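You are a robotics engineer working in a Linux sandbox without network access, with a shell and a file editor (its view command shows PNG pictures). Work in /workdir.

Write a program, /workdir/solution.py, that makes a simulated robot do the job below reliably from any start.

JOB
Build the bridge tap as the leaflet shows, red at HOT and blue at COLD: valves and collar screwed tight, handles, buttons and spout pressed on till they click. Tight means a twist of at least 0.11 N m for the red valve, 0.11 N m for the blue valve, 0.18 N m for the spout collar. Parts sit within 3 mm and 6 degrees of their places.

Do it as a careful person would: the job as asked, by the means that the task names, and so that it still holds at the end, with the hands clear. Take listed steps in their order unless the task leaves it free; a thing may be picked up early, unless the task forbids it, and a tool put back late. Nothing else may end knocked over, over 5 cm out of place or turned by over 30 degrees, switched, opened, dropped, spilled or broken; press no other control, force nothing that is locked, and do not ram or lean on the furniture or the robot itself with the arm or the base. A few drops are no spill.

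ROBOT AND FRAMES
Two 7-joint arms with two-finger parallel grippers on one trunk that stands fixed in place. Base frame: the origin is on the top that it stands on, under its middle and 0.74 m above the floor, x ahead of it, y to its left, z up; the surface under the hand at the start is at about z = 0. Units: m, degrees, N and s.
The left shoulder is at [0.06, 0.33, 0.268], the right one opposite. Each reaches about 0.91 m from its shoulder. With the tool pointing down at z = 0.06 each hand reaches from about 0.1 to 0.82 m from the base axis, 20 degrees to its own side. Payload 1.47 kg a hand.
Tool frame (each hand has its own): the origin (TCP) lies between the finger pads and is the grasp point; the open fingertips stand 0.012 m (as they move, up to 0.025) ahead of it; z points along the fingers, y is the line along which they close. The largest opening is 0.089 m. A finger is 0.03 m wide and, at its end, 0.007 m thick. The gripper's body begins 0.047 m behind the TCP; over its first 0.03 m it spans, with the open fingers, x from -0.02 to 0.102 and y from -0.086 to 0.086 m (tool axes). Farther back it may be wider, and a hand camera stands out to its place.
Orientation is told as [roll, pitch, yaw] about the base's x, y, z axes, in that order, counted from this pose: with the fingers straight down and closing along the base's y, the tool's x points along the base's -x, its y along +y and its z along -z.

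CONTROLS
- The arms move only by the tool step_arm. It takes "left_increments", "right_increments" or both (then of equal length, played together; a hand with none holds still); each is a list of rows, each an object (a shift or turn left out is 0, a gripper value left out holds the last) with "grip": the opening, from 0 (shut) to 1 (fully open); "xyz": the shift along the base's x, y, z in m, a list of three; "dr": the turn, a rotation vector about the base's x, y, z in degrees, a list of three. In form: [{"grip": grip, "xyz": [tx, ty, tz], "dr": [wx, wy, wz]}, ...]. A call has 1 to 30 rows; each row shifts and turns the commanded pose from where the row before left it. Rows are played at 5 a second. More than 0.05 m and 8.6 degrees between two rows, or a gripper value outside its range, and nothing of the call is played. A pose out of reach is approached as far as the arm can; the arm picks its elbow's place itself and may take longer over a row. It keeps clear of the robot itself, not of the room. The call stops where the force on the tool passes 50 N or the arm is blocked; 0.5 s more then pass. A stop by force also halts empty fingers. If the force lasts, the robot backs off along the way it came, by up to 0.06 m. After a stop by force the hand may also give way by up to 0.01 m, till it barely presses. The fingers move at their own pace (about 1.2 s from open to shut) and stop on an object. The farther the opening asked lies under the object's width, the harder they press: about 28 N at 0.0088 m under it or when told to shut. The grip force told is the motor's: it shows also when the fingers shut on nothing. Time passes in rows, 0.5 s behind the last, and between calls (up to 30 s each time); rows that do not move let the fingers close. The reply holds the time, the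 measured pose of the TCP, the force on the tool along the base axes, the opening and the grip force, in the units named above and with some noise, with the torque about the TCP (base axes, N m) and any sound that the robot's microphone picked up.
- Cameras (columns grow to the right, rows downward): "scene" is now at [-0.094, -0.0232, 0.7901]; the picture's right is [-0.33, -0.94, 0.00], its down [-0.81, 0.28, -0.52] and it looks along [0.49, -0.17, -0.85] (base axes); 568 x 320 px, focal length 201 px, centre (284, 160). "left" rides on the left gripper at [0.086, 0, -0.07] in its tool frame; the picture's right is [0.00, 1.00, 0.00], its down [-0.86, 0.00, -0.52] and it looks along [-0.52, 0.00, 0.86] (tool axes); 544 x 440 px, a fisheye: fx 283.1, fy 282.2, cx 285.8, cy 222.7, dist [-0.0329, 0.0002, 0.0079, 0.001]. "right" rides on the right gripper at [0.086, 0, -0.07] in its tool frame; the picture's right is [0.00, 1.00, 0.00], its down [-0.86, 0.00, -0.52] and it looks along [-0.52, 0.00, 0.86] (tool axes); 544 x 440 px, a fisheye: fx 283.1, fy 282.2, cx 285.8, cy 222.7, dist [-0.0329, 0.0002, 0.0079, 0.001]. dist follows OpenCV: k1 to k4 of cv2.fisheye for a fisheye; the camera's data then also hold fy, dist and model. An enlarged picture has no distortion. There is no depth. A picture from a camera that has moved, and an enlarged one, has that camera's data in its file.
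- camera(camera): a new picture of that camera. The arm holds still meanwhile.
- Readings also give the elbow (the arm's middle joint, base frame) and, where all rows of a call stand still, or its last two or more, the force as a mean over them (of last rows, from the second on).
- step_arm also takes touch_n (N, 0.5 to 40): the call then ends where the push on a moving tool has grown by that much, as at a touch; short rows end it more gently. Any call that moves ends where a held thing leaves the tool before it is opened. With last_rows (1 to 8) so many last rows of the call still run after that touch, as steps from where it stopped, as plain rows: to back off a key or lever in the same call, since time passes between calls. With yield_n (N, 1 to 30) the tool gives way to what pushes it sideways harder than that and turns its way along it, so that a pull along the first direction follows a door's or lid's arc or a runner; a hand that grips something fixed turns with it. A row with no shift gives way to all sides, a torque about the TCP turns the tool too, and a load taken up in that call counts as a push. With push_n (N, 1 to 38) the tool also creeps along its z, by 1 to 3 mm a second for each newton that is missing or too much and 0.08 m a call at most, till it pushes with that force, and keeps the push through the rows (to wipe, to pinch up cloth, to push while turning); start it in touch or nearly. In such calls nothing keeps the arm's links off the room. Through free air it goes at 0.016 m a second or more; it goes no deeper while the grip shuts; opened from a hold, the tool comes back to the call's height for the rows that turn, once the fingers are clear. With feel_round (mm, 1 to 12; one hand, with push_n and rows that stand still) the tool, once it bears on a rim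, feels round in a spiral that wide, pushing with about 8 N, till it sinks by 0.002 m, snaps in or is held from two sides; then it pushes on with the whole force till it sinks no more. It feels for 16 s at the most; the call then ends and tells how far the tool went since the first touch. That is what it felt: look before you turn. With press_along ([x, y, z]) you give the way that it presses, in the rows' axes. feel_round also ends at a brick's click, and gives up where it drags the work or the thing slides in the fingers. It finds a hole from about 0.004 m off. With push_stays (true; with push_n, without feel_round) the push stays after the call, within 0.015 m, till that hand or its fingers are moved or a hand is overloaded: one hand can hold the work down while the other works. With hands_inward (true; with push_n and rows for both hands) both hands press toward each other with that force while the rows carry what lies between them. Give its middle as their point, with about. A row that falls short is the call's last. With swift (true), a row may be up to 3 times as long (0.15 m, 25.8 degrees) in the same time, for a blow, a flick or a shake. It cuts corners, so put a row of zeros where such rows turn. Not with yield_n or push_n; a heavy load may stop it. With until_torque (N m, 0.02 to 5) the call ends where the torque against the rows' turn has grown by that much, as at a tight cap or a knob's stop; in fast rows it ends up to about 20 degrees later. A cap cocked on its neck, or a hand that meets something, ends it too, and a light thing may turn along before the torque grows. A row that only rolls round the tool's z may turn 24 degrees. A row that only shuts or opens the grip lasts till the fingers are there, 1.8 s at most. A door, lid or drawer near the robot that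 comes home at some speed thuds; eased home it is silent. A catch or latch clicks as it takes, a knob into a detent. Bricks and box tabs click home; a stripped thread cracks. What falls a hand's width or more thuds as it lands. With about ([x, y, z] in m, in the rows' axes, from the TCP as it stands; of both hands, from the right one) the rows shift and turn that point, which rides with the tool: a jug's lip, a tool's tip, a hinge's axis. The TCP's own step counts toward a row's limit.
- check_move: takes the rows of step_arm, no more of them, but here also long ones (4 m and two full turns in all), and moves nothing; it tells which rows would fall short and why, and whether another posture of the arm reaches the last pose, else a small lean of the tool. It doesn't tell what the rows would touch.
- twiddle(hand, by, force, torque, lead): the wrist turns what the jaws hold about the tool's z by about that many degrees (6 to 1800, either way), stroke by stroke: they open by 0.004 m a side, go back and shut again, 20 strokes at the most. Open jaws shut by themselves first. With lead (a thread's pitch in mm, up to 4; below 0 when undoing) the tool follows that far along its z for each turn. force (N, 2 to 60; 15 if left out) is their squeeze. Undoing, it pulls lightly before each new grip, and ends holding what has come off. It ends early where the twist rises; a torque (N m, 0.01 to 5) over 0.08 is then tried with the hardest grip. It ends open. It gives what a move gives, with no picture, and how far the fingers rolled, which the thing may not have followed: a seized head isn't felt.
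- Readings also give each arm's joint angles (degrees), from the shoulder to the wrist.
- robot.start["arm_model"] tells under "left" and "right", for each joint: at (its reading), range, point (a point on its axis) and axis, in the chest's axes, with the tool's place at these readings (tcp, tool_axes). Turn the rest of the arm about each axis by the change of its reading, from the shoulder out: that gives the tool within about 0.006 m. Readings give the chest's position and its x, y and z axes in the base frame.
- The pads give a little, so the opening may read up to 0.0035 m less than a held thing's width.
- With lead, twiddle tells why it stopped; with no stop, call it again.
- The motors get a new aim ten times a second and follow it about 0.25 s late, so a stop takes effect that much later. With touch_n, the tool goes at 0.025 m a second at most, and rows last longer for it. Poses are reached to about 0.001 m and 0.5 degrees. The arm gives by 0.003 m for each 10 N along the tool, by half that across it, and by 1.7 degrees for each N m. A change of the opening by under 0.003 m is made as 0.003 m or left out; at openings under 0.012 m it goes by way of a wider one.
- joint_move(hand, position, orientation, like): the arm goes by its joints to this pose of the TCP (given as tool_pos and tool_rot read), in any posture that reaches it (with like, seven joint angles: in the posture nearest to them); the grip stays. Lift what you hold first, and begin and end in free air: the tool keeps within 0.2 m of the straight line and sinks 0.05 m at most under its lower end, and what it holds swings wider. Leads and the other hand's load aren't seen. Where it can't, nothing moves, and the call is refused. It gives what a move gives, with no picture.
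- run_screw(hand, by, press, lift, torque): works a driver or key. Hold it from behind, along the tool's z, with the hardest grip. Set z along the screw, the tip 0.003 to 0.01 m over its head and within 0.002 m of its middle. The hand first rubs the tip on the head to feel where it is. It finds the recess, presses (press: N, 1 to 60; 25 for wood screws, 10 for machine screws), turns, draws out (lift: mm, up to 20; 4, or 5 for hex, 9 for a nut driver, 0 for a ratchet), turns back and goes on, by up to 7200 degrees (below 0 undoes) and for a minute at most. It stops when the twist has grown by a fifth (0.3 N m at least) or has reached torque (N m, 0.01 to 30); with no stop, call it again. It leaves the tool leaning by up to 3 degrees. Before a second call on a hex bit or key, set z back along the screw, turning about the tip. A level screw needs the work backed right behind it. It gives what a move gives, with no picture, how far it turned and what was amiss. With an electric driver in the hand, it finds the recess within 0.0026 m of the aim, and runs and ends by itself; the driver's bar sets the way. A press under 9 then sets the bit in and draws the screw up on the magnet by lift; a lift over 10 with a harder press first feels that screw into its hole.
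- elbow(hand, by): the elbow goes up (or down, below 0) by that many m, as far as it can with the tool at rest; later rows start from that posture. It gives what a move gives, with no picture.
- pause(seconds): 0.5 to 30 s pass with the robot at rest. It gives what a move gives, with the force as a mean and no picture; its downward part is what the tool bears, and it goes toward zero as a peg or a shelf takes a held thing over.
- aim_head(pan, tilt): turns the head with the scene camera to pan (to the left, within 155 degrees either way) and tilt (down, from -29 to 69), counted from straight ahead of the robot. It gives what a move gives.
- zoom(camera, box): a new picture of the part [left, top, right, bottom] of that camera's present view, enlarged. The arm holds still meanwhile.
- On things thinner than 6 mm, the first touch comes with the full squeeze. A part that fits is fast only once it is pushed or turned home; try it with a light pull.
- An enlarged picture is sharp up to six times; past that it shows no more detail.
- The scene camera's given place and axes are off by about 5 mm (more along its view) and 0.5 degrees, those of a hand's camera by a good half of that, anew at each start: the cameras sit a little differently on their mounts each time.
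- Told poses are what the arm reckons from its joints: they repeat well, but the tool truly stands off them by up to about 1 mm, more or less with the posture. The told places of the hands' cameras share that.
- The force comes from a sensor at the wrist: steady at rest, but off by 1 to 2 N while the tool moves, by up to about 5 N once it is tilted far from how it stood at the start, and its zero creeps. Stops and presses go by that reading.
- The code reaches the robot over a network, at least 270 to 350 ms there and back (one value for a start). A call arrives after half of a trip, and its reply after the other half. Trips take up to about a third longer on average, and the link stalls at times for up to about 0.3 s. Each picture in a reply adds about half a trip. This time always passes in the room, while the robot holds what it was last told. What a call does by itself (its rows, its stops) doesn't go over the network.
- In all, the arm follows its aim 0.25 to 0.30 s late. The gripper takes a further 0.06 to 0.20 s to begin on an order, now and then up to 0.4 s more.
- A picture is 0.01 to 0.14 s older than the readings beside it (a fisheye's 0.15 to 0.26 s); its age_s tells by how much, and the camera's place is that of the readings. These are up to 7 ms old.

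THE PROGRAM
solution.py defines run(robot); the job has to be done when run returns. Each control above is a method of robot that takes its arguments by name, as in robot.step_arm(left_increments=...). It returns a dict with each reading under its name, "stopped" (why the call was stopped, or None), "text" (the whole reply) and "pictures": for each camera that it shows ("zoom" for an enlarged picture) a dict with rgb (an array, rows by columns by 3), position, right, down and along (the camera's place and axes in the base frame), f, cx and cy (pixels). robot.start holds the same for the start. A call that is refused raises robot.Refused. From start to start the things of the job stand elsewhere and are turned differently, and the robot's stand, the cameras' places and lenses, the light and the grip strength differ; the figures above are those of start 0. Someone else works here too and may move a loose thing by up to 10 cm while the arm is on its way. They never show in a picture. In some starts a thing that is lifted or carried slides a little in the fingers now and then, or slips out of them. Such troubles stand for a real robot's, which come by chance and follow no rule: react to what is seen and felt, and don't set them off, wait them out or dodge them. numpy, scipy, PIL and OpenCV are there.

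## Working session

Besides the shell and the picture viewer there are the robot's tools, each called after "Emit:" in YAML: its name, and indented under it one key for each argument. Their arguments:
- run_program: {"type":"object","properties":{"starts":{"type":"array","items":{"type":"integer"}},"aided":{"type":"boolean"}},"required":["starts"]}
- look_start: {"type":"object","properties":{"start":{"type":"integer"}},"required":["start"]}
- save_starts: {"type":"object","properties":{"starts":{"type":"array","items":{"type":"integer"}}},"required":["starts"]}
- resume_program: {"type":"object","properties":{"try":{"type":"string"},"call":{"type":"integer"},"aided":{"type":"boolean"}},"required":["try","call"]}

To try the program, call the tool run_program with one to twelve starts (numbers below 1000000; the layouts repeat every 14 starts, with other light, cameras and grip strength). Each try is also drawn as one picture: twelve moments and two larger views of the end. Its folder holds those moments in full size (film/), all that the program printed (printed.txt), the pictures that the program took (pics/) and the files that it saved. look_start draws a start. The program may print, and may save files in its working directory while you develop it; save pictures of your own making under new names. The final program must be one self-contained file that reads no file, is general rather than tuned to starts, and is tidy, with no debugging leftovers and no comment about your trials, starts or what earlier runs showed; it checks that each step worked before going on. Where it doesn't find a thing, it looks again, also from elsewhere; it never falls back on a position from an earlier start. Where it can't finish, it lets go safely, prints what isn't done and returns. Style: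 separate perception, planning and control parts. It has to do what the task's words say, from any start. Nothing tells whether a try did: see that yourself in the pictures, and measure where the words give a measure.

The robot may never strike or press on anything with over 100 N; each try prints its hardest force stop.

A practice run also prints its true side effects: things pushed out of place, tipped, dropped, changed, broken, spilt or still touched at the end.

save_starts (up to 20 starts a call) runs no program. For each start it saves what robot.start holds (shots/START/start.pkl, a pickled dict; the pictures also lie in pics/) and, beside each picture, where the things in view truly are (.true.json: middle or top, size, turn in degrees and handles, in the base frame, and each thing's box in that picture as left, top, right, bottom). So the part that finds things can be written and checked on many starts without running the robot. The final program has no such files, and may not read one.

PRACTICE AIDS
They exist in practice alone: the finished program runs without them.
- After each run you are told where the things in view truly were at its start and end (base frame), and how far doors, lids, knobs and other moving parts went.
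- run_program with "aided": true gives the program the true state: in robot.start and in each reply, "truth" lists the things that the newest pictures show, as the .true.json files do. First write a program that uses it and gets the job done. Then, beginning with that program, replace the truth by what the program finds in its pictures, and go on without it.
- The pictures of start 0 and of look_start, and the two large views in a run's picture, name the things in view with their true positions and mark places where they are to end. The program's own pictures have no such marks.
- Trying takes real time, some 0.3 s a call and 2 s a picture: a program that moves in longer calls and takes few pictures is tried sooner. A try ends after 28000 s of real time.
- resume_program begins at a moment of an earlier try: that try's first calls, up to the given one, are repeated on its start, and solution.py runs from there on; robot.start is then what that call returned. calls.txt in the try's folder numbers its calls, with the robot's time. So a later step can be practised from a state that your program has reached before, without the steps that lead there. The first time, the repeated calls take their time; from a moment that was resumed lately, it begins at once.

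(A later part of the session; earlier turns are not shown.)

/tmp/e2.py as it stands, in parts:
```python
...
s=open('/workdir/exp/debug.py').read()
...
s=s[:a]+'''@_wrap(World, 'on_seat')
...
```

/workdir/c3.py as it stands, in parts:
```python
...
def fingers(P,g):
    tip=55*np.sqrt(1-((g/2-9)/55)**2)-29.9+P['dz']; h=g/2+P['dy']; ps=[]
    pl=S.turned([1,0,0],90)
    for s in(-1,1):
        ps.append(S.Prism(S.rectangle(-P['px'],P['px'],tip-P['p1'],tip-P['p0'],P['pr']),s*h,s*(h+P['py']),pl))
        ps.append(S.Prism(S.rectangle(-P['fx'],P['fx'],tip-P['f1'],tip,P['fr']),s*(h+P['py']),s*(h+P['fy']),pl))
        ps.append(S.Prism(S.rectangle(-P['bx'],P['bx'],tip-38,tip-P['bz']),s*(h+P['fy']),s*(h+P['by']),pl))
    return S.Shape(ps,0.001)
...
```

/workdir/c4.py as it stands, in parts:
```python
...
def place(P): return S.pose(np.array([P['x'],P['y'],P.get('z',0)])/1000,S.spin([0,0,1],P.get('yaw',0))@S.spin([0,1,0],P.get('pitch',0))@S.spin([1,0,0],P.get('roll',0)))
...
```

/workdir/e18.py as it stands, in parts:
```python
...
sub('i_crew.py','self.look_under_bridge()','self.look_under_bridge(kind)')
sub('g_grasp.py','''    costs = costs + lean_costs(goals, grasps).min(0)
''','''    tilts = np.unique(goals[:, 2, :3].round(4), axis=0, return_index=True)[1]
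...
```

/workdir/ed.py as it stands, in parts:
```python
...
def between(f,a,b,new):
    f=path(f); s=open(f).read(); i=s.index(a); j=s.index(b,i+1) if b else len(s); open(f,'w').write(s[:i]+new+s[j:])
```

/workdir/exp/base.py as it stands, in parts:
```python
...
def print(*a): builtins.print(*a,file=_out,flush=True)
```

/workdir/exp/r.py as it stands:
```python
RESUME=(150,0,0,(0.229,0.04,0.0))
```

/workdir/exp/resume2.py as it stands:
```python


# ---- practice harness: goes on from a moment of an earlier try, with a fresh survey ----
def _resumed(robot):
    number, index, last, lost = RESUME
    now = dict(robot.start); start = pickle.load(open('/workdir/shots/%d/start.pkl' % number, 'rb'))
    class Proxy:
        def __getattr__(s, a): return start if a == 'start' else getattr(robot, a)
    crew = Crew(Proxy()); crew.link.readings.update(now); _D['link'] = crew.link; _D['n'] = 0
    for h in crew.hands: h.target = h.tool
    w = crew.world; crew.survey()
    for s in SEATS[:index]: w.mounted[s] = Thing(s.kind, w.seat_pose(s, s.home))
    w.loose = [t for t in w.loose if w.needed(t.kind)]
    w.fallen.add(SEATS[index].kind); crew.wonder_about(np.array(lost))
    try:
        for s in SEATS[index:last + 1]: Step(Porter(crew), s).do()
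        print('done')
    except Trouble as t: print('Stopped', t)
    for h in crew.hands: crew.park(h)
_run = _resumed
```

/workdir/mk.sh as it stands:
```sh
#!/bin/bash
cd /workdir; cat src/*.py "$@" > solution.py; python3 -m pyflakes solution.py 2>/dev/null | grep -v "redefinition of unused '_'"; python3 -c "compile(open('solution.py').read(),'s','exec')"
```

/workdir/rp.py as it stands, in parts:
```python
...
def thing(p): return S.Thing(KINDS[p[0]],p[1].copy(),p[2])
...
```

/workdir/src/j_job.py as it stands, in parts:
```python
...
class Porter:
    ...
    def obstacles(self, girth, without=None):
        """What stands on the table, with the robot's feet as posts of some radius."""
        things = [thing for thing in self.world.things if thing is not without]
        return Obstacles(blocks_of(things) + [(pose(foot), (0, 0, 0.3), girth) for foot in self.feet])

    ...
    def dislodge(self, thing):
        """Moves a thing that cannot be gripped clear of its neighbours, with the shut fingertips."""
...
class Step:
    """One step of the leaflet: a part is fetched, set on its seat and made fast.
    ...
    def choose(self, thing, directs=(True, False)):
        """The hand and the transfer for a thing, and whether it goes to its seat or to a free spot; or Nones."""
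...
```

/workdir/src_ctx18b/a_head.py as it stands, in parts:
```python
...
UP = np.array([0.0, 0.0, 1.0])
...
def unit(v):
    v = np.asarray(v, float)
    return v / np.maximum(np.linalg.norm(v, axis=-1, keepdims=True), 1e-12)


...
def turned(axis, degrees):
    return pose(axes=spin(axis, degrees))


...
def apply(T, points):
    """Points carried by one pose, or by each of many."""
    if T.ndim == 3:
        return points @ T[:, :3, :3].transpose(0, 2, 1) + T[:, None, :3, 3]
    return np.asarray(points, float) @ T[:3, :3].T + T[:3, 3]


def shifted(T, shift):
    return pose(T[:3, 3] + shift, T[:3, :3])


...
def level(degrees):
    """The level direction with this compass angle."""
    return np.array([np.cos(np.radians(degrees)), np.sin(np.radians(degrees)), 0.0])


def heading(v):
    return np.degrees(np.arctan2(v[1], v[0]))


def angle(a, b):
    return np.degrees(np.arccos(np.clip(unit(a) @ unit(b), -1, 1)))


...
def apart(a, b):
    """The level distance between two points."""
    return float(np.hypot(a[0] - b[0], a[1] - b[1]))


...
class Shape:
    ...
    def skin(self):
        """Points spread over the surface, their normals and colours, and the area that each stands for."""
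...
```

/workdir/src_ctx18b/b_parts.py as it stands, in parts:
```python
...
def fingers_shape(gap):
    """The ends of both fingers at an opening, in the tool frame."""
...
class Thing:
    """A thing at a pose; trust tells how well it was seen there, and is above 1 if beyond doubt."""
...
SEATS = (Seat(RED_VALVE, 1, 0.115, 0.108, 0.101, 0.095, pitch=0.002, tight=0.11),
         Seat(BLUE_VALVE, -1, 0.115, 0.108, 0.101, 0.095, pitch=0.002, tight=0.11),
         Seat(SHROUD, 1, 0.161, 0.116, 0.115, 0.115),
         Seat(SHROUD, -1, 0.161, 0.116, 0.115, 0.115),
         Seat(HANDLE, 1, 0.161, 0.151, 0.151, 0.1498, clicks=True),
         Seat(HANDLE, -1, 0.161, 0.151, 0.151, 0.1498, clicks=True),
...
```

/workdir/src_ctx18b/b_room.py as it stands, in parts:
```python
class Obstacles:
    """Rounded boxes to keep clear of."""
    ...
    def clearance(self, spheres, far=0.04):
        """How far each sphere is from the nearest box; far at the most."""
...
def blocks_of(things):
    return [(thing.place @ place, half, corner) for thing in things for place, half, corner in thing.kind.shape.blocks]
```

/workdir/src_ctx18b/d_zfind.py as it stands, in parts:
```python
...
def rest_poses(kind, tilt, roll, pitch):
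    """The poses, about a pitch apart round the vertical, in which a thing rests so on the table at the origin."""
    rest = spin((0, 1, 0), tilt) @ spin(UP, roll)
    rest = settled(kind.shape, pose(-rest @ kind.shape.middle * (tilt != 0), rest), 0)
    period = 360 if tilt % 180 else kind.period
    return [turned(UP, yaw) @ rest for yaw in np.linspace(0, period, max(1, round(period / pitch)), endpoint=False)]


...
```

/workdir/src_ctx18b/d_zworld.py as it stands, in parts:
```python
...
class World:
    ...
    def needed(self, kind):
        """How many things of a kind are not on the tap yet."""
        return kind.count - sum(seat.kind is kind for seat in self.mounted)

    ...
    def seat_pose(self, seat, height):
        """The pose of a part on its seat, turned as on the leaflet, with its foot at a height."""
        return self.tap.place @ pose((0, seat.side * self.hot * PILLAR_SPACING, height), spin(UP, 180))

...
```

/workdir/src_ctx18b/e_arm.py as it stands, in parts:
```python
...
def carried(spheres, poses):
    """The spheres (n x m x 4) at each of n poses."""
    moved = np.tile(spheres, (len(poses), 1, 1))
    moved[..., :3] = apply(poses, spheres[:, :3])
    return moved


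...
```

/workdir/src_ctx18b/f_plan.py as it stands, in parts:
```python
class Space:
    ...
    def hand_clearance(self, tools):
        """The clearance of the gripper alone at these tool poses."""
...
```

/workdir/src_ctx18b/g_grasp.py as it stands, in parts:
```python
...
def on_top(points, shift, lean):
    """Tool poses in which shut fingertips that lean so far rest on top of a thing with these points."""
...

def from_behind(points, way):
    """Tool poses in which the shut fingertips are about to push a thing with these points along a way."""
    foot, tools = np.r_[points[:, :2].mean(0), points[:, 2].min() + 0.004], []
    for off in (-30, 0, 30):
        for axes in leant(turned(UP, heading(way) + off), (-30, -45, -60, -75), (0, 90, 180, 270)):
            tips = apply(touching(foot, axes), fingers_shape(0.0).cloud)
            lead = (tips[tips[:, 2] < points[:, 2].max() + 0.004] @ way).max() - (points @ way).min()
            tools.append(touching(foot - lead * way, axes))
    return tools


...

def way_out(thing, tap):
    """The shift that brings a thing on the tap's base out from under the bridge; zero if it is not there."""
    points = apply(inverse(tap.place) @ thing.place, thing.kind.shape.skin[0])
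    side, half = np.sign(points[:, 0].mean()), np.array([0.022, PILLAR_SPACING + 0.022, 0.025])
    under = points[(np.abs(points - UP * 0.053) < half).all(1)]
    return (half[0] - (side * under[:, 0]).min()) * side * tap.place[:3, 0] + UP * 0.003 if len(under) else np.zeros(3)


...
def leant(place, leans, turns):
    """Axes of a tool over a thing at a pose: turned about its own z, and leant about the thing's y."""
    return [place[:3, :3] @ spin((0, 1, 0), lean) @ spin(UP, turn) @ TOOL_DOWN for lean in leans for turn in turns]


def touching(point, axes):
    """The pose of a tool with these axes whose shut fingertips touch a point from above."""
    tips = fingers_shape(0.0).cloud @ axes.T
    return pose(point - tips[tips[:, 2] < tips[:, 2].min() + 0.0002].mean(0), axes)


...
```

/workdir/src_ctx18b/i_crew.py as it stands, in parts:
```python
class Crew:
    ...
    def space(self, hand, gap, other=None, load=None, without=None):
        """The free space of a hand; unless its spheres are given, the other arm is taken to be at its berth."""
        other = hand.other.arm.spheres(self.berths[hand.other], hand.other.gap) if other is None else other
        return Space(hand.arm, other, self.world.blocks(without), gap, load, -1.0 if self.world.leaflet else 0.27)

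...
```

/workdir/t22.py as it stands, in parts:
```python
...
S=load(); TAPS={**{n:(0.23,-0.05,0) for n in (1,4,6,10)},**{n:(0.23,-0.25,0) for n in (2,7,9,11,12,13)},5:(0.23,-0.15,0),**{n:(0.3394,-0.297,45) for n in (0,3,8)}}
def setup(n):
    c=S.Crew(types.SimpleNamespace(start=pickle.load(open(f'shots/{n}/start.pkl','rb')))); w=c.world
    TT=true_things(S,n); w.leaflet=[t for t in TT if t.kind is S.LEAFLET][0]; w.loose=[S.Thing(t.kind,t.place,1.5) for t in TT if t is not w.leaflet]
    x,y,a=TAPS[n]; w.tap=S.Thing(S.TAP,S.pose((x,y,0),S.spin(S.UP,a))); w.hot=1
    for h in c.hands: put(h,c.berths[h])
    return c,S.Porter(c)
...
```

```bash
cd /workdir && export OMP_NUM_THREADS=1 OPENBLAS_NUM_THREADS=1 && cat t22.py | head -40 && cat > t101.py <<'E'
"""sweeps of things that lie against a foot or the mast: ideal pushes till a grasp is found"""
from t22 import *
from rp import Run,world
rng=np.random.default_rng(int(os.environ.get('SEED',0)))
def clear_it(c,f,seat,th):
    out=[]; got=[]; old=c.visit; c.send=lambda *a: None; f.found_again=lambda *a: None; t0=time.time()
    def visit(ch,gap,without=None):
        h,chain=old(ch,gap,without); got.append((h,chain)); return h,chain
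    c.visit=visit; st=S.Step(f,seat); f.sweeps=0
    for _ in range(7):
        h,tr,d=st.choose(th)
        if h: out.append('GRASP '+h.side[0]); break
        try: f.dislodge(th)
        except S.NoWay: out.append('NOTHING'); break
        h,ch=got[-1]; sh=(ch[3]-ch[2])[:3,3]
        out.append(('top' if ch[1][2,3]>ch[2][2,3]+.005 else 'push')+'%s%.0f/%.0f'%(h.side[0],S.angle(ch[0][:3,2],-S.UP),np.linalg.norm(sh)*1000)); th.place=S.shifted(th.place,sh)
    c.visit=old
    return ' '.join(out)+' %.0fs'%(time.time()-t0)
if __name__=='__main__':
  for n in map(int,sys.argv[1:]):
    c,f=setup(n); w=c.world
    for i,k in enumerate((0,6,9,2,4,8)):
        kind=S.SEATS[k].kind; w.mounted={s:S.Thing(s.kind,w.seat_pose(s,s.home)) for s in S.SEATS[:k]}
        keep=w.loose; w.loose=[t for t in w.loose if t.kind in S.BLOCKS or (w.needed(t.kind) and t.kind is not kind)]
        j=(i+n)%3; centre=f.feet[j]; R=0.056 if j==0 else 0.067
        for _ in range(200):
            tilt,roll=(kind.rests+kind.falls)[rng.integers(len(kind.rests+kind.falls))]
            if k==0: tilt,roll=90,30
            P=S.rest_poses(kind,tilt,roll,10); T=P[rng.integers(len(P))]; b=S.heading(w.tap.place[:3,3]-centre)+rng.uniform(-50,50)
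            T=S.shifted(T,centre+0.15*S.level(b)-S.apply(T,kind.shape.middle)*(1,1,0))
            while np.linalg.norm((S.apply(T,kind.shape.skin[0])-centre)[:,:2],axis=1).min()>R: T=S.shifted(T,-0.0005*S.level(b))
            th=S.Thing(kind,T,1.5)
            if S.Obstacles(S.blocks_of(w.things)).clearance(np.r_[th.middle,0.04][None]).min()>0: break
        w.loose.append(th); print(n,kind.name,tilt,('mast','footA','footB')[j],'%.0f'%b,'r %.0f'%(1000*S.apart(th.middle,centre)),clear_it(c,f,S.SEATS[k],th),flush=True); w.loose=keep
E
timeout 560 python3 t101.py 3 4
```

```text
"""planning on the true layouts with the real Crew/Fitter"""
from ds import *; import time,types
np.set_printoptions(precision=2,suppress=True,linewidth=220)
S=load(); TAPS={**{n:(0.23,-0.05,0) for n in (1,4,6,10)},**{n:(0.23,-0.25,0) for n in (2,7,9,11,12,13)},5:(0.23,-0.15,0),**{n:(0.3394,-0.297,45) for n in (0,3,8)}}
def setup(n):
    c=S.Crew(types.SimpleNamespace(start=pickle.load(open(f'shots/{n}/start.pkl','rb')))); w=c.world
    TT=true_things(S,n); w.leaflet=[t for t in TT if t.kind is S.LEAFLET][0]; w.loose=[S.Thing(t.kind,t.place,1.5) for t in TT if t is not w.leaflet]
    x,y,a=TAPS[n]; w.tap=S.Thing(S.TAP,S.pose((x,y,0),S.spin(S.UP,a))); w.hot=1
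    for h in c.hands: put(h,c.berths[h])
    return c,S.Porter(c)
def put(h,q): h.link.readings[h.side+'_joint angles']=list(q)
EX=[0]; _ex=S.Space.shortest
def ex(s,*a): EX[0]+=1; return _ex(s,*a)
S.Space.shortest=ex
def go(c,h,q,gap,load=None):
    put(h.other,c.berths[h.other]); EX[0]=0
    way=c.space(h,gap,None,load).route(h.joints,q,(),c.rng); s='NOWAY' if way is None else ('R%d/'%EX[0] if EX[0]>1 else '')+'%d:'%len(way)+'%.1f'%sum(np.abs(b-a)@S.JOINT_SWEEP for a,b in zip(way,way[1:]))
    put(h,q); F=h.arm.frames([q])[0]
    return '%s %s'%(str(np.round(q).astype(int)).replace('  ',' ').replace('  ',' '),s)
if __name__=='__main__':
  ONLY=os.environ.get('ONLY','')
  for n in [int(a) for a in sys.argv[1:]]:
    c,f=setup(n); w=c.world; print('--',n,'berths',[np.round(c.berths[h]).astype(int) for h in c.hands])
    for seat in S.SEATS:
      th=w.known(seat.kind)[0]; st=S.Step(f,seat)
      for rep in range(3 if ONLY in seat.name and (ONLY!='valve' or seat.pitch) else 0):
        t0=time.time(); h,tr,direct=st.choose(th); dt=time.time()-t0
        if h is None: print('NO PLAN',seat.name); break
        a=go(c,h,tr.posture,tr.gap); w.forget(th); hgt=seat.carried
        goal,q,_=S.plan_placing(c.space(h,tr.gap),h.joints,th.kind,tr.grasp,tr.goals,seat.mouth+S.CLEAR-hgt if direct else S.HOVER)
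        b=go(c,h,q,tr.hold.width,S.cover_of(th.kind.shape,S.inverse(tr.grasp)))
        print('%-11s'%seat.kind.name[:11],th.middle[:2],h.side[0],'D' if direct else 'RELAY','%.1f'%tr.cost,'%.0f/%.0f'%(S.angle((th.place@tr.grasp)[:3,2],-S.UP),S.angle((goal@tr.grasp)[:3,2],-S.UP)),'%.0fs'%dt,a,'->',b,flush=True)
        if direct: break
        th=S.Thing(th.kind,goal); w.loose.append(th); st.setbacks.update({(x,False):3 for x in c.hands})
      w.forget(th); w.mounted[seat]=S.Thing(seat.kind,w.seat_pose(seat,seat.home))
3 red valve 90 mast -64 r 72 GRASP l 2s
3 red index button 48 footA -114 r 78 NOTHING 26s
3 spout collar 0 footB 48 r 88 GRASP l 17s
3 valve shroud 180 mast -31 r 75 GRASP l 19s
3 cross handle 180 footA -62 r 92 GRASP r 17s
3 nylon bush 81 footB 38 r 82 NOTHING 32s
4 red valve 90 footA -43 r 90 NOTHING 12s
4 red index button 180 footB 95 r 76 NOTHING 20s
4 spout collar 0 mast -8 r 77 pushr60/35 GRASP l 66s
4 valve shroud 0 footA -74 r 87 GRASP r 40s
4 cross handle 0 footB 21 r 96 GRASP r 1s
4 nylon bush 0 mast 5 r 71 pushr60/35 GRASP l 88s
```

```bash
cd /workdir && export OMP_NUM_THREADS=1 OPENBLAS_NUM_THREADS=1 && cat > t102.py <<'E'
from t22 import *
c,f=setup(3); w=c.world; w.loose=[]; w.tap.place[2,3]=-1
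for h in c.hands:
  sp=c.space(h,0)
  for foot,mid in ((f.feet[1],0),(f.feet[2],0),(f.feet[0],20)):
    for turn in (0,90):
        row=[]
        for lean in (30,37,45,52,60,75):
            ax=S.leant(S.turned(S.UP,mid+180),[-lean],[turn])[0]; rs=np.arange(0.13,0.05,-0.001)
            T=np.array([S.touching(foot+r*S.level(mid)+S.UP*0.004,ax) for r in rs]); sph=S.carried(sp.hand,T)
            a=(sp.obstacles.clearance(sph)-sp.hand_margin).min(1); b=sp.hand_clearance(T)
            row.append('%3.0f/%3.0f'%(1000*rs[np.argmax(a<0)],1000*rs[np.argmax(b<0)]))
        print(h.side[0],foot[:2],turn,' '.join(row))
E
python3 t102.py
```

```text
l [0.06 0.33] 0 108/108 106/106 130/130 130/130 130/130 130/130
l [0.06 0.33] 90 109/109  98/ 98  88/ 90  85/ 88 130/130 130/130
l [ 0.06 -0.33] 0 108/108 106/106 130/130 130/130 130/130 130/130
l [ 0.06 -0.33] 90 109/109  98/ 98  88/ 90  85/ 88 130/130 130/130
l [0. 0.] 0 101/101  87/ 87 130/130 130/130 130/130 130/130
l [0. 0.] 90 103/103  92/ 92  80/ 80  69/ 69 130/130 130/130
r [0.06 0.33] 0 108/108 106/106 130/130 130/130 130/130 130/130
r [0.06 0.33] 90 109/109  98/ 98  88/ 90  85/ 88 130/130 130/130
r [ 0.06 -0.33] 0 108/108 106/106 130/130 130/130 130/130 130/130
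r [ 0.06 -0.33] 90 109/109  98/ 98  88/ 90  85/ 88 130/130 130/130
r [0. 0.] 0 101/101  87/ 87 130/130 130/130 130/130 130/130
r [0. 0.] 90 103/103  92/ 92  80/ 80  69/ 69 130/130 130/130
```

```bash
cd /workdir && export OMP_NUM_THREADS=1 OPENBLAS_NUM_THREADS=1 && python3 - <<'E'
from ed import *
between('g_grasp.py','def from_behind(points, way):','def way_out(thing, tap):','''def behind(points, way, axes, aside=0.0):
    """The pose of a tool with these axes whose shut fingertips are about to push a thing with these points along a way.

    They are off the thing's middle by aside, towards where the tool leans.
    """
    foot = np.r_[points[:, :2].mean(0), points[:, 2].min() + 0.004] - aside * unit(axes[:, 2] * (1, 1, 0))
    tips = apply(touching(foot, axes), fingers_shape(0.0).cloud)
    lead = (tips[tips[:, 2] < points[:, 2].max() + 0.004] @ way).max() - (points @ way).min()
    return touching(foot - lead * way, axes)


def head_on(points, way):
    """Tool poses for pushing a thing with the ends of the fingers."""
    return [behind(points, way, axes) for off in (-30, 0, 30)
            for axes in leant(turned(UP, heading(way) + off), (-30, -45, -60, -75), (0, 90, 180, 270))]


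def edgewise(points, way):
    """Tool poses for pushing a thing with the edges of the fingers, along something that they must lean away from."""
    return [behind(points, way, axes, aside) for off in (-90, -70, 70, 90) for aside in (0, 0.004, 0.008)
            for axes in leant(turned(UP, heading(way) + off), [-52], (90, 270))]


def ways_to_shift(thing, shifts, tries):
    """Shifts of a thing, each with chains of tool poses that make it. Each try begins with another manner."""
    points = apply(thing.place, thing.kind.shape.skin[0])
    drags = [((shift, on_top(points, shift, lean), UP * 0.01) for shift in shifts[:6]) for lean in (0, 40)]
    pushes = [((shift, push(points, unit(shift)), -0.005 * unit(shift)) for shift in shifts) for push in (head_on, edgewise)]
    manners = collections.deque([drags[0], pushes[0], drags[1]])
    manners.rotate(-tries)
    for shift, tools, back in itertools.chain(*manners, pushes[1]):
        yield shift, [[shifted(T, back - 0.04 * T[:3, 2]), shifted(T, back), T, shifted(T, shift)] for T in tools]


''')
E
sed -n '/^def behind/,/^def way_out/p' src/g_grasp.py | tail -22; cat ed.py
```

```text
    return [behind(points, way, axes) for off in (-30, 0, 30)
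            for axes in leant(turned(UP, heading(way) + off), (-30, -45, -60, -75), (0, 90, 180, 270))]


def edgewise(points, way):
    """Tool poses for pushing a thing with the edges of the fingers, along something that they must lean away from."""
    return [behind(points, way, axes, aside) for off in (-90, -70, 70, 90) for aside in (0, 0.004, 0.008)
            for axes in leant(turned(UP, heading(way) + off), [-52], (90, 270))]


def ways_to_shift(thing, shifts, tries):
    """Shifts of a thing, each with chains of tool poses that make it. Each try begins with another manner."""
    points = apply(thing.place, thing.kind.shape.skin[0])
    drags = [((shift, on_top(points, shift, lean), UP * 0.01) for shift in shifts[:6]) for lean in (0, 40)]
    pushes = [((shift, push(points, unit(shift)), -0.005 * unit(shift)) for shift in shifts) for push in (head_on, edgewise)]
    manners = collections.deque([drags[0], pushes[0], drags[1]])
    manners.rotate(-tries)
    for shift, tools, back in itertools.chain(*manners, pushes[1]):
        yield shift, [[shifted(T, back - 0.04 * T[:3, 2]), shifted(T, back), T, shifted(T, shift)] for T in tools]


def way_out(thing, tap):
import os
def path(f): return f if f.startswith('/') else '/workdir/'+f if '/' in f else '/workdir/src/'+f
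def sub(f,a,b,n=1):
    f=path(f); s=open(f).read(); assert s.count(a)>=1,(f,a); open(f,'w').write(s.replace(a,b) if n==0 else s.replace(a,b,n))
def between(f,a,b,new):
    f=path(f); s=open(f).read(); i=s.index(a); j=s.index(b,i+1) if b else len(s); open(f,'w').write(s[:i]+new+s[j:])
```

```bash
cd /workdir && export OMP_NUM_THREADS=1 OPENBLAS_NUM_THREADS=1 && python3 - <<'E'
from ed import *
between('g_grasp.py','def ways_to_shift(thing, shifts, tries):','def way_out(thing, tap):','''def ways_to_shift(thing, shifts, tries):
    """Shifts of a thing, each with chains of tool poses that make it. Each try begins with another manner."""
    points = apply(thing.place, thing.kind.shape.skin[0])

    def drags(lean):
        return ((shift, on_top(points, shift, lean), UP * 0.01) for shift in shifts[:6])

    def pushes(manner):
        return ((shift, manner(points, unit(shift)), -0.005 * unit(shift)) for shift in shifts)

    manners = collections.deque([drags(0), pushes(head_on), drags(40)])
    manners.rotate(-tries)
    for shift, tools, back in itertools.chain(*manners, pushes(edgewise)):
        yield shift, [[shifted(T, back - 0.04 * T[:3, 2]), shifted(T, back), T, shifted(T, shift)] for T in tools]


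''')
E
timeout 570 python3 t101.py 3 4
```

```text
3 red valve 90 mast -64 r 72 GRASP l 3s
3 red index button 48 footA -114 r 78 NOTHING 22s
3 spout collar 0 footB 48 r 88 GRASP l 12s
3 valve shroud 180 mast -31 r 75 GRASP l 15s
3 cross handle 180 footA -62 r 92 GRASP r 12s
3 nylon bush 81 footB 38 r 82 pushr52/24 NOTHING 53s
4 red valve 90 footA -43 r 90 pushl52/13 pushl52/35 topr40/35 GRASP r 25s
4 red index button 180 footB 95 r 76 NOTHING 15s
4 spout collar 0 mast -8 r 77 pushr60/35 GRASP l 56s
4 valve shroud 0 footA -74 r 87 GRASP r 38s
4 cross handle 0 footB 21 r 96 GRASP r 1s
4 nylon bush 0 mast 5 r 71 pushr60/35 GRASP l 94s
```

```bash
cd /workdir && ./mk.sh exp/debug.py exp/resume2.py exp/r.py
```

```text
(no output)
```

Emit:
resume_program:
  try: "073_start150"
  call: 94

```text
start 150: the program ran to its end; ended at 546 s after 155 calls; force stops 0; side effects: none; picture: runs/086_start150/film.png
truly, at the start (base frame, m): valve shroud middle [0.161, -0.06, 0.016], turned 126.0 degrees; valve shroud middle [0.346, -0.181, 0.016], turned -164.0 degrees; nylon bush middle [0.155, -0.212, 0.013], turned -19.0 degrees; red valve middle [0.141, 0.142, 0.012], turned -26.0 degrees; cross handle middle [0.29, 0.396, 0.011], turned 110.0 degrees; red index button middle [0.141, 0.004, 0.008], turned 96.0 degrees; blue valve middle [0.275, 0.291, 0.012], turned 28.0 degrees; cross handle middle [0.407, 0.347, 0.011], turned 66.0 degrees; blue index button middle [0.354, 0.252, 0.008], turned -123.0 degrees; spout collar middle [0.199, -0.324, 0.013], turned -38.0 degrees; swan neck spout middle [0.356, -0.465, 0.092], turned 14.0 degrees; leaflet middle [0.556, -0.026, 0.133], turned -101.0 degrees; valve block middle [0.259, 0.223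, 0.01], turned -67.0 degrees
truly, at the end (base frame, m): valve shroud middle [0.161, -0.06, 0.016], turned 126.0 degrees; valve shroud middle [0.346, -0.181, 0.016], turned -164.0 degrees; nylon bush middle [0.155, -0.212, 0.013], turned -19.0 degrees; red valve middle [0.128, 0.287, 0.012], turned -61.0 degrees; cross handle middle [0.29, 0.396, 0.011], turned 110.0 degrees; red index button middle [0.141, 0.004, 0.008], turned 96.0 degrees; blue valve middle [0.275, 0.291, 0.012], turned 28.0 degrees; cross handle middle [0.407, 0.347, 0.011], turned 66.0 degrees; blue index button middle [0.354, 0.252, 0.008], turned -123.0 degrees; spout collar middle [0.199, -0.324, 0.013], turned -38.0 degrees; swan neck spout middle [0.356, -0.465, 0.092], turned 14.0 degrees
Setback with the red valve at HOT: the red valve cannot be reached.
Setback with the red valve at HOT: the red valve cannot be reached.
Setback with the red valve at HOT: the red valve cannot be reached.
Setback with the red valve at HOT: the red valve cannot be reached.
Setback with the red valve at HOT: the red valve cannot be reached.
Setback with the red valve at HOT: the red valve cannot be reached.
Setback with the red valve at HOT: the red valve cannot be reached.
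Setback with the red valve at HOT: the red valve cannot be reached.
Setback with the red valve at HOT: the red valve cannot be reached.
Stopped the red valve cannot be reached
```

```bash
cd /workdir && cut -c1-170 runs/086_start150/out.txt | sed -n 9,34p; grep -n "touch_n" runs/086_start150/moves.txt | cut -c1-330
```

```text
 257.1 ===== red valve at HOT call 56 [315, 158]
 265.6  view 23 1.0s valve block 1.66, red valve 1.68, blue valve 0.54 | missing 
 265.6  NO PLAN [118.9 269.9 12.1] 4.1s
 265.6  DRAG [118.9 269.9 12.1]
 284.6  view 24 0.8s  | missing 
 284.6  reconsider [24] red valve tilt 91 -> None 0.1s
 284.6  NOT THERE
 297.8  view 25 0.7s red valve 1.68 | missing 
 301.3  view 26 1.0s valve block 0.49, red valve 1.68 | missing 
 301.3  NO PLAN [120.8 273.6 12.0] 3.7s
 301.3  DRAG [120.8 273.6 12.0]
 321.6  view 27 2.1s red valve 1.71 | missing 
 321.6  SWEEP left push lean 52 [17.0 17.0 0.0]
 341.5  view 28 1.2s valve block 1.75, red valve 1.69, blue valve 1.60 | missing 
 341.5  NO PLAN [125.3 279.0 12.0] 4.1s
 341.5  DRAG [125.3 279.0 12.0]
 359.7  view 29 2.6s red valve 1.71 | missing 
 359.7  SWEEP left push lean 52 [24.7 24.7 0.0]
 381.4  view 30 2.3s valve block 1.77, cross handle 1.50, blue valve 1.66, red valve 1.68 | missing 
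 381.4  NO PLAN [128.7 288.6 12.0] 4.3s
 381.4  DRAG [128.7 288.6 12.0]
 381.4 TROUBLE the red valve cannot be reached ['do', 'bring', 'dislodge'] call 109
 401.4  view 31 1.5s valve block 1.66, red valve 1.68 | missing 
 401.4  NO PLAN [129.1 288.5 12.4] 5.4s
 401.4  DRAG [129.1 288.5 12.4]
 401.4 TROUBLE the red valve cannot be reached ['do', 'bring', 'dislodge'] call 114
57:84 326.6 step l (8, {'xyz': [-0.0015, 0.0033, -0.0031], 'dr': [0.0, 0.0, -0.0]}) {'touch_n': 7} | [0.0937, 0.2148, 0.0241] [-52.0, -0.1, -154.9] lag [1.0 -0.2 -0.2][-0.0 0.1 0.1] F [2.1, -1.6, 0.1] M [0.18, 0.14, 0.16] 0.0 22.7 [ 48.  11.  20. 155.  -0.  67.  94.]  
58:85 329.5 step l (10, {'xyz': [0.0021, 0.0021, 0.0], 'dr': [-0.0, -0.0, -0.0]}) {'touch_n': 10} | [0.1142, 0.2359, 0.0237] [-52.0, -0.1, -154.9] lag [1.0 0.4 -0.6][-0.0 0.1 0.1] F [1.8, -1.2, 0.2] M [0.13, 0.11, 0.15] 0.0 22.6 [ 45.   9.  17. 157.  -4.  66.  92.]  
59:86 331.5 step l (6, {'xyz': [-0.0034, -0.0034, 0.0], 'dr': [-0.0, -0.0, -0.0]}) {'touch_n': 10} | [0.0936, 0.2151, 0.0239] [-52.0, 0.0, -155.0] lag [0.9 0.1 -0.4][-0.0 -0.0 0.0] F [2.1, -1.4, -0.2] M [0.21, 0.17, 0.17] 0.0 22.1 [ 48.  11.  20. 155.  -1.  67.  94.]  
60:87 334.1 step l (9, {'xyz': [0.0015, -0.0032, 0.0027], 'dr': [0.0, 0.0, 0.0]}) {'touch_n': 10} | [0.1073, 0.1863, 0.0487] [-51.9, -0.1, -155.0] lag [1.3 -0.1 -0.3][-0.1 0.0 0.0] F [1.7, -1.3, 0.0] M [0.17, 0.11, 0.13] 0.0 22.8 [ 48.  10.  20. 149.  -0.  74.  94.]  
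71:100 365.2 step l (8, {'xyz': [-0.0027, 0.0025, -0.0031], 'dr': [-0.0, 0.0, -0.0]}) {'touch_n': 7} | [0.1019, 0.2232, 0.0244] [-52.0, -0.1, -134.9] lag [-0.5 -0.1 0.1][-0.1 0.1 0.1] F [2.0, -1.3, 0.9] M [0.07, 0.09, 0.06] 0.0 22.5 [ 38.   9.  15. 157.   6.  66.  95.]  
72:101 368.8 step l (14, {'xyz': [0.002, 0.002, 0.0], 'dr': [0.0, 0.0, 0.0]}) {'touch_n': 10} | [0.131, 0.2504, 0.024] [-51.9, -0.1, -134.8] lag [0.3 -1.2 -0.3][-0.1 -0.0 0.2] F [2.8, -3.6, 2.4] M [0.06, 0.08, 0.08] 0.0 22.9 [ 35.   9.  11. 157.  -0.  66.  92.]  
73:102 371.5 step l (9, {'xyz': [-0.0031, -0.0031, 0.0], 'dr': [-0.0, -0.0, -0.0]}) {'touch_n': 10} | [0.1026, 0.2233, 0.0238] [-51.9, 0.0, -134.9] lag [0.2 -0.0 -0.5][-0.1 -0.1 0.1] F [2.2, -1.0, 1.2] M [0.01, 0.09, 0.11] 0.0 22.2 [ 38.   9.  15. 157.   6.  66.  95.]  
74:103 374.1 step l (9, {'xyz': [0.0025, -0.0025, 0.0027], 'dr': [0.0, -0.0, -0.0]}) {'touch_n': 10} | [0.1249, 0.2005, 0.0484] [-51.9, 0.0, -134.9] lag [0.2 -0.5 -0.5][-0.1 -0.1 0.1] F [2.0, -1.2, 0.7] M [0.07, 0.1, 0.06] 0.0 22.8 [ 38.   8.  15. 151.   5.  73.  95.]  
```

```bash
cd /workdir && cp src_ctx18b/g_grasp.py src/g_grasp.py && diff -r src src_ctx18b; ./mk.sh && python3 /tmp/chk.py; awk 'length>120' solution.py; cp solution.py solution_plain_087.py; rm -rf src_ctx19a; cp -r src src_ctx19a
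```

```text
diff -r src/h_control.py src_ctx18b/h_control.py
131,137d130
<     def give_way(self, zero):
<         """Moves the tool sideways till its load no longer bears on what is beside it."""
<         for _ in range(4):
<             force = self.force - zero
<             if np.linalg.norm(force[:2]) > 1:
<                 self.shift(force * SIDEWAYS_GIVE)
< 
155a149
>         self.relieve()
diff -r src/j_job.py src_ctx18b/j_job.py
118d117
<         hand.relieve()
307c306
<     def set_in(self, hand, hold, rise, zero):
---
>     def set_in(self, hand, hold, rise):
312c311
<         seat = self.seat
---
>         seat, zero = self.seat, hand.force
329,330c328,329
<             start, zero = hand.target[:3, 3], hand.force
<             if self.set_in(hand, transfer.hold, rise, zero):
---
>             start = hand.target[:3, 3]
>             if self.set_in(hand, transfer.hold, rise):
342,343d340
<         hand.relieve()
<         hand.give_way(zero)
unused: []
io: []
prints: 3
```

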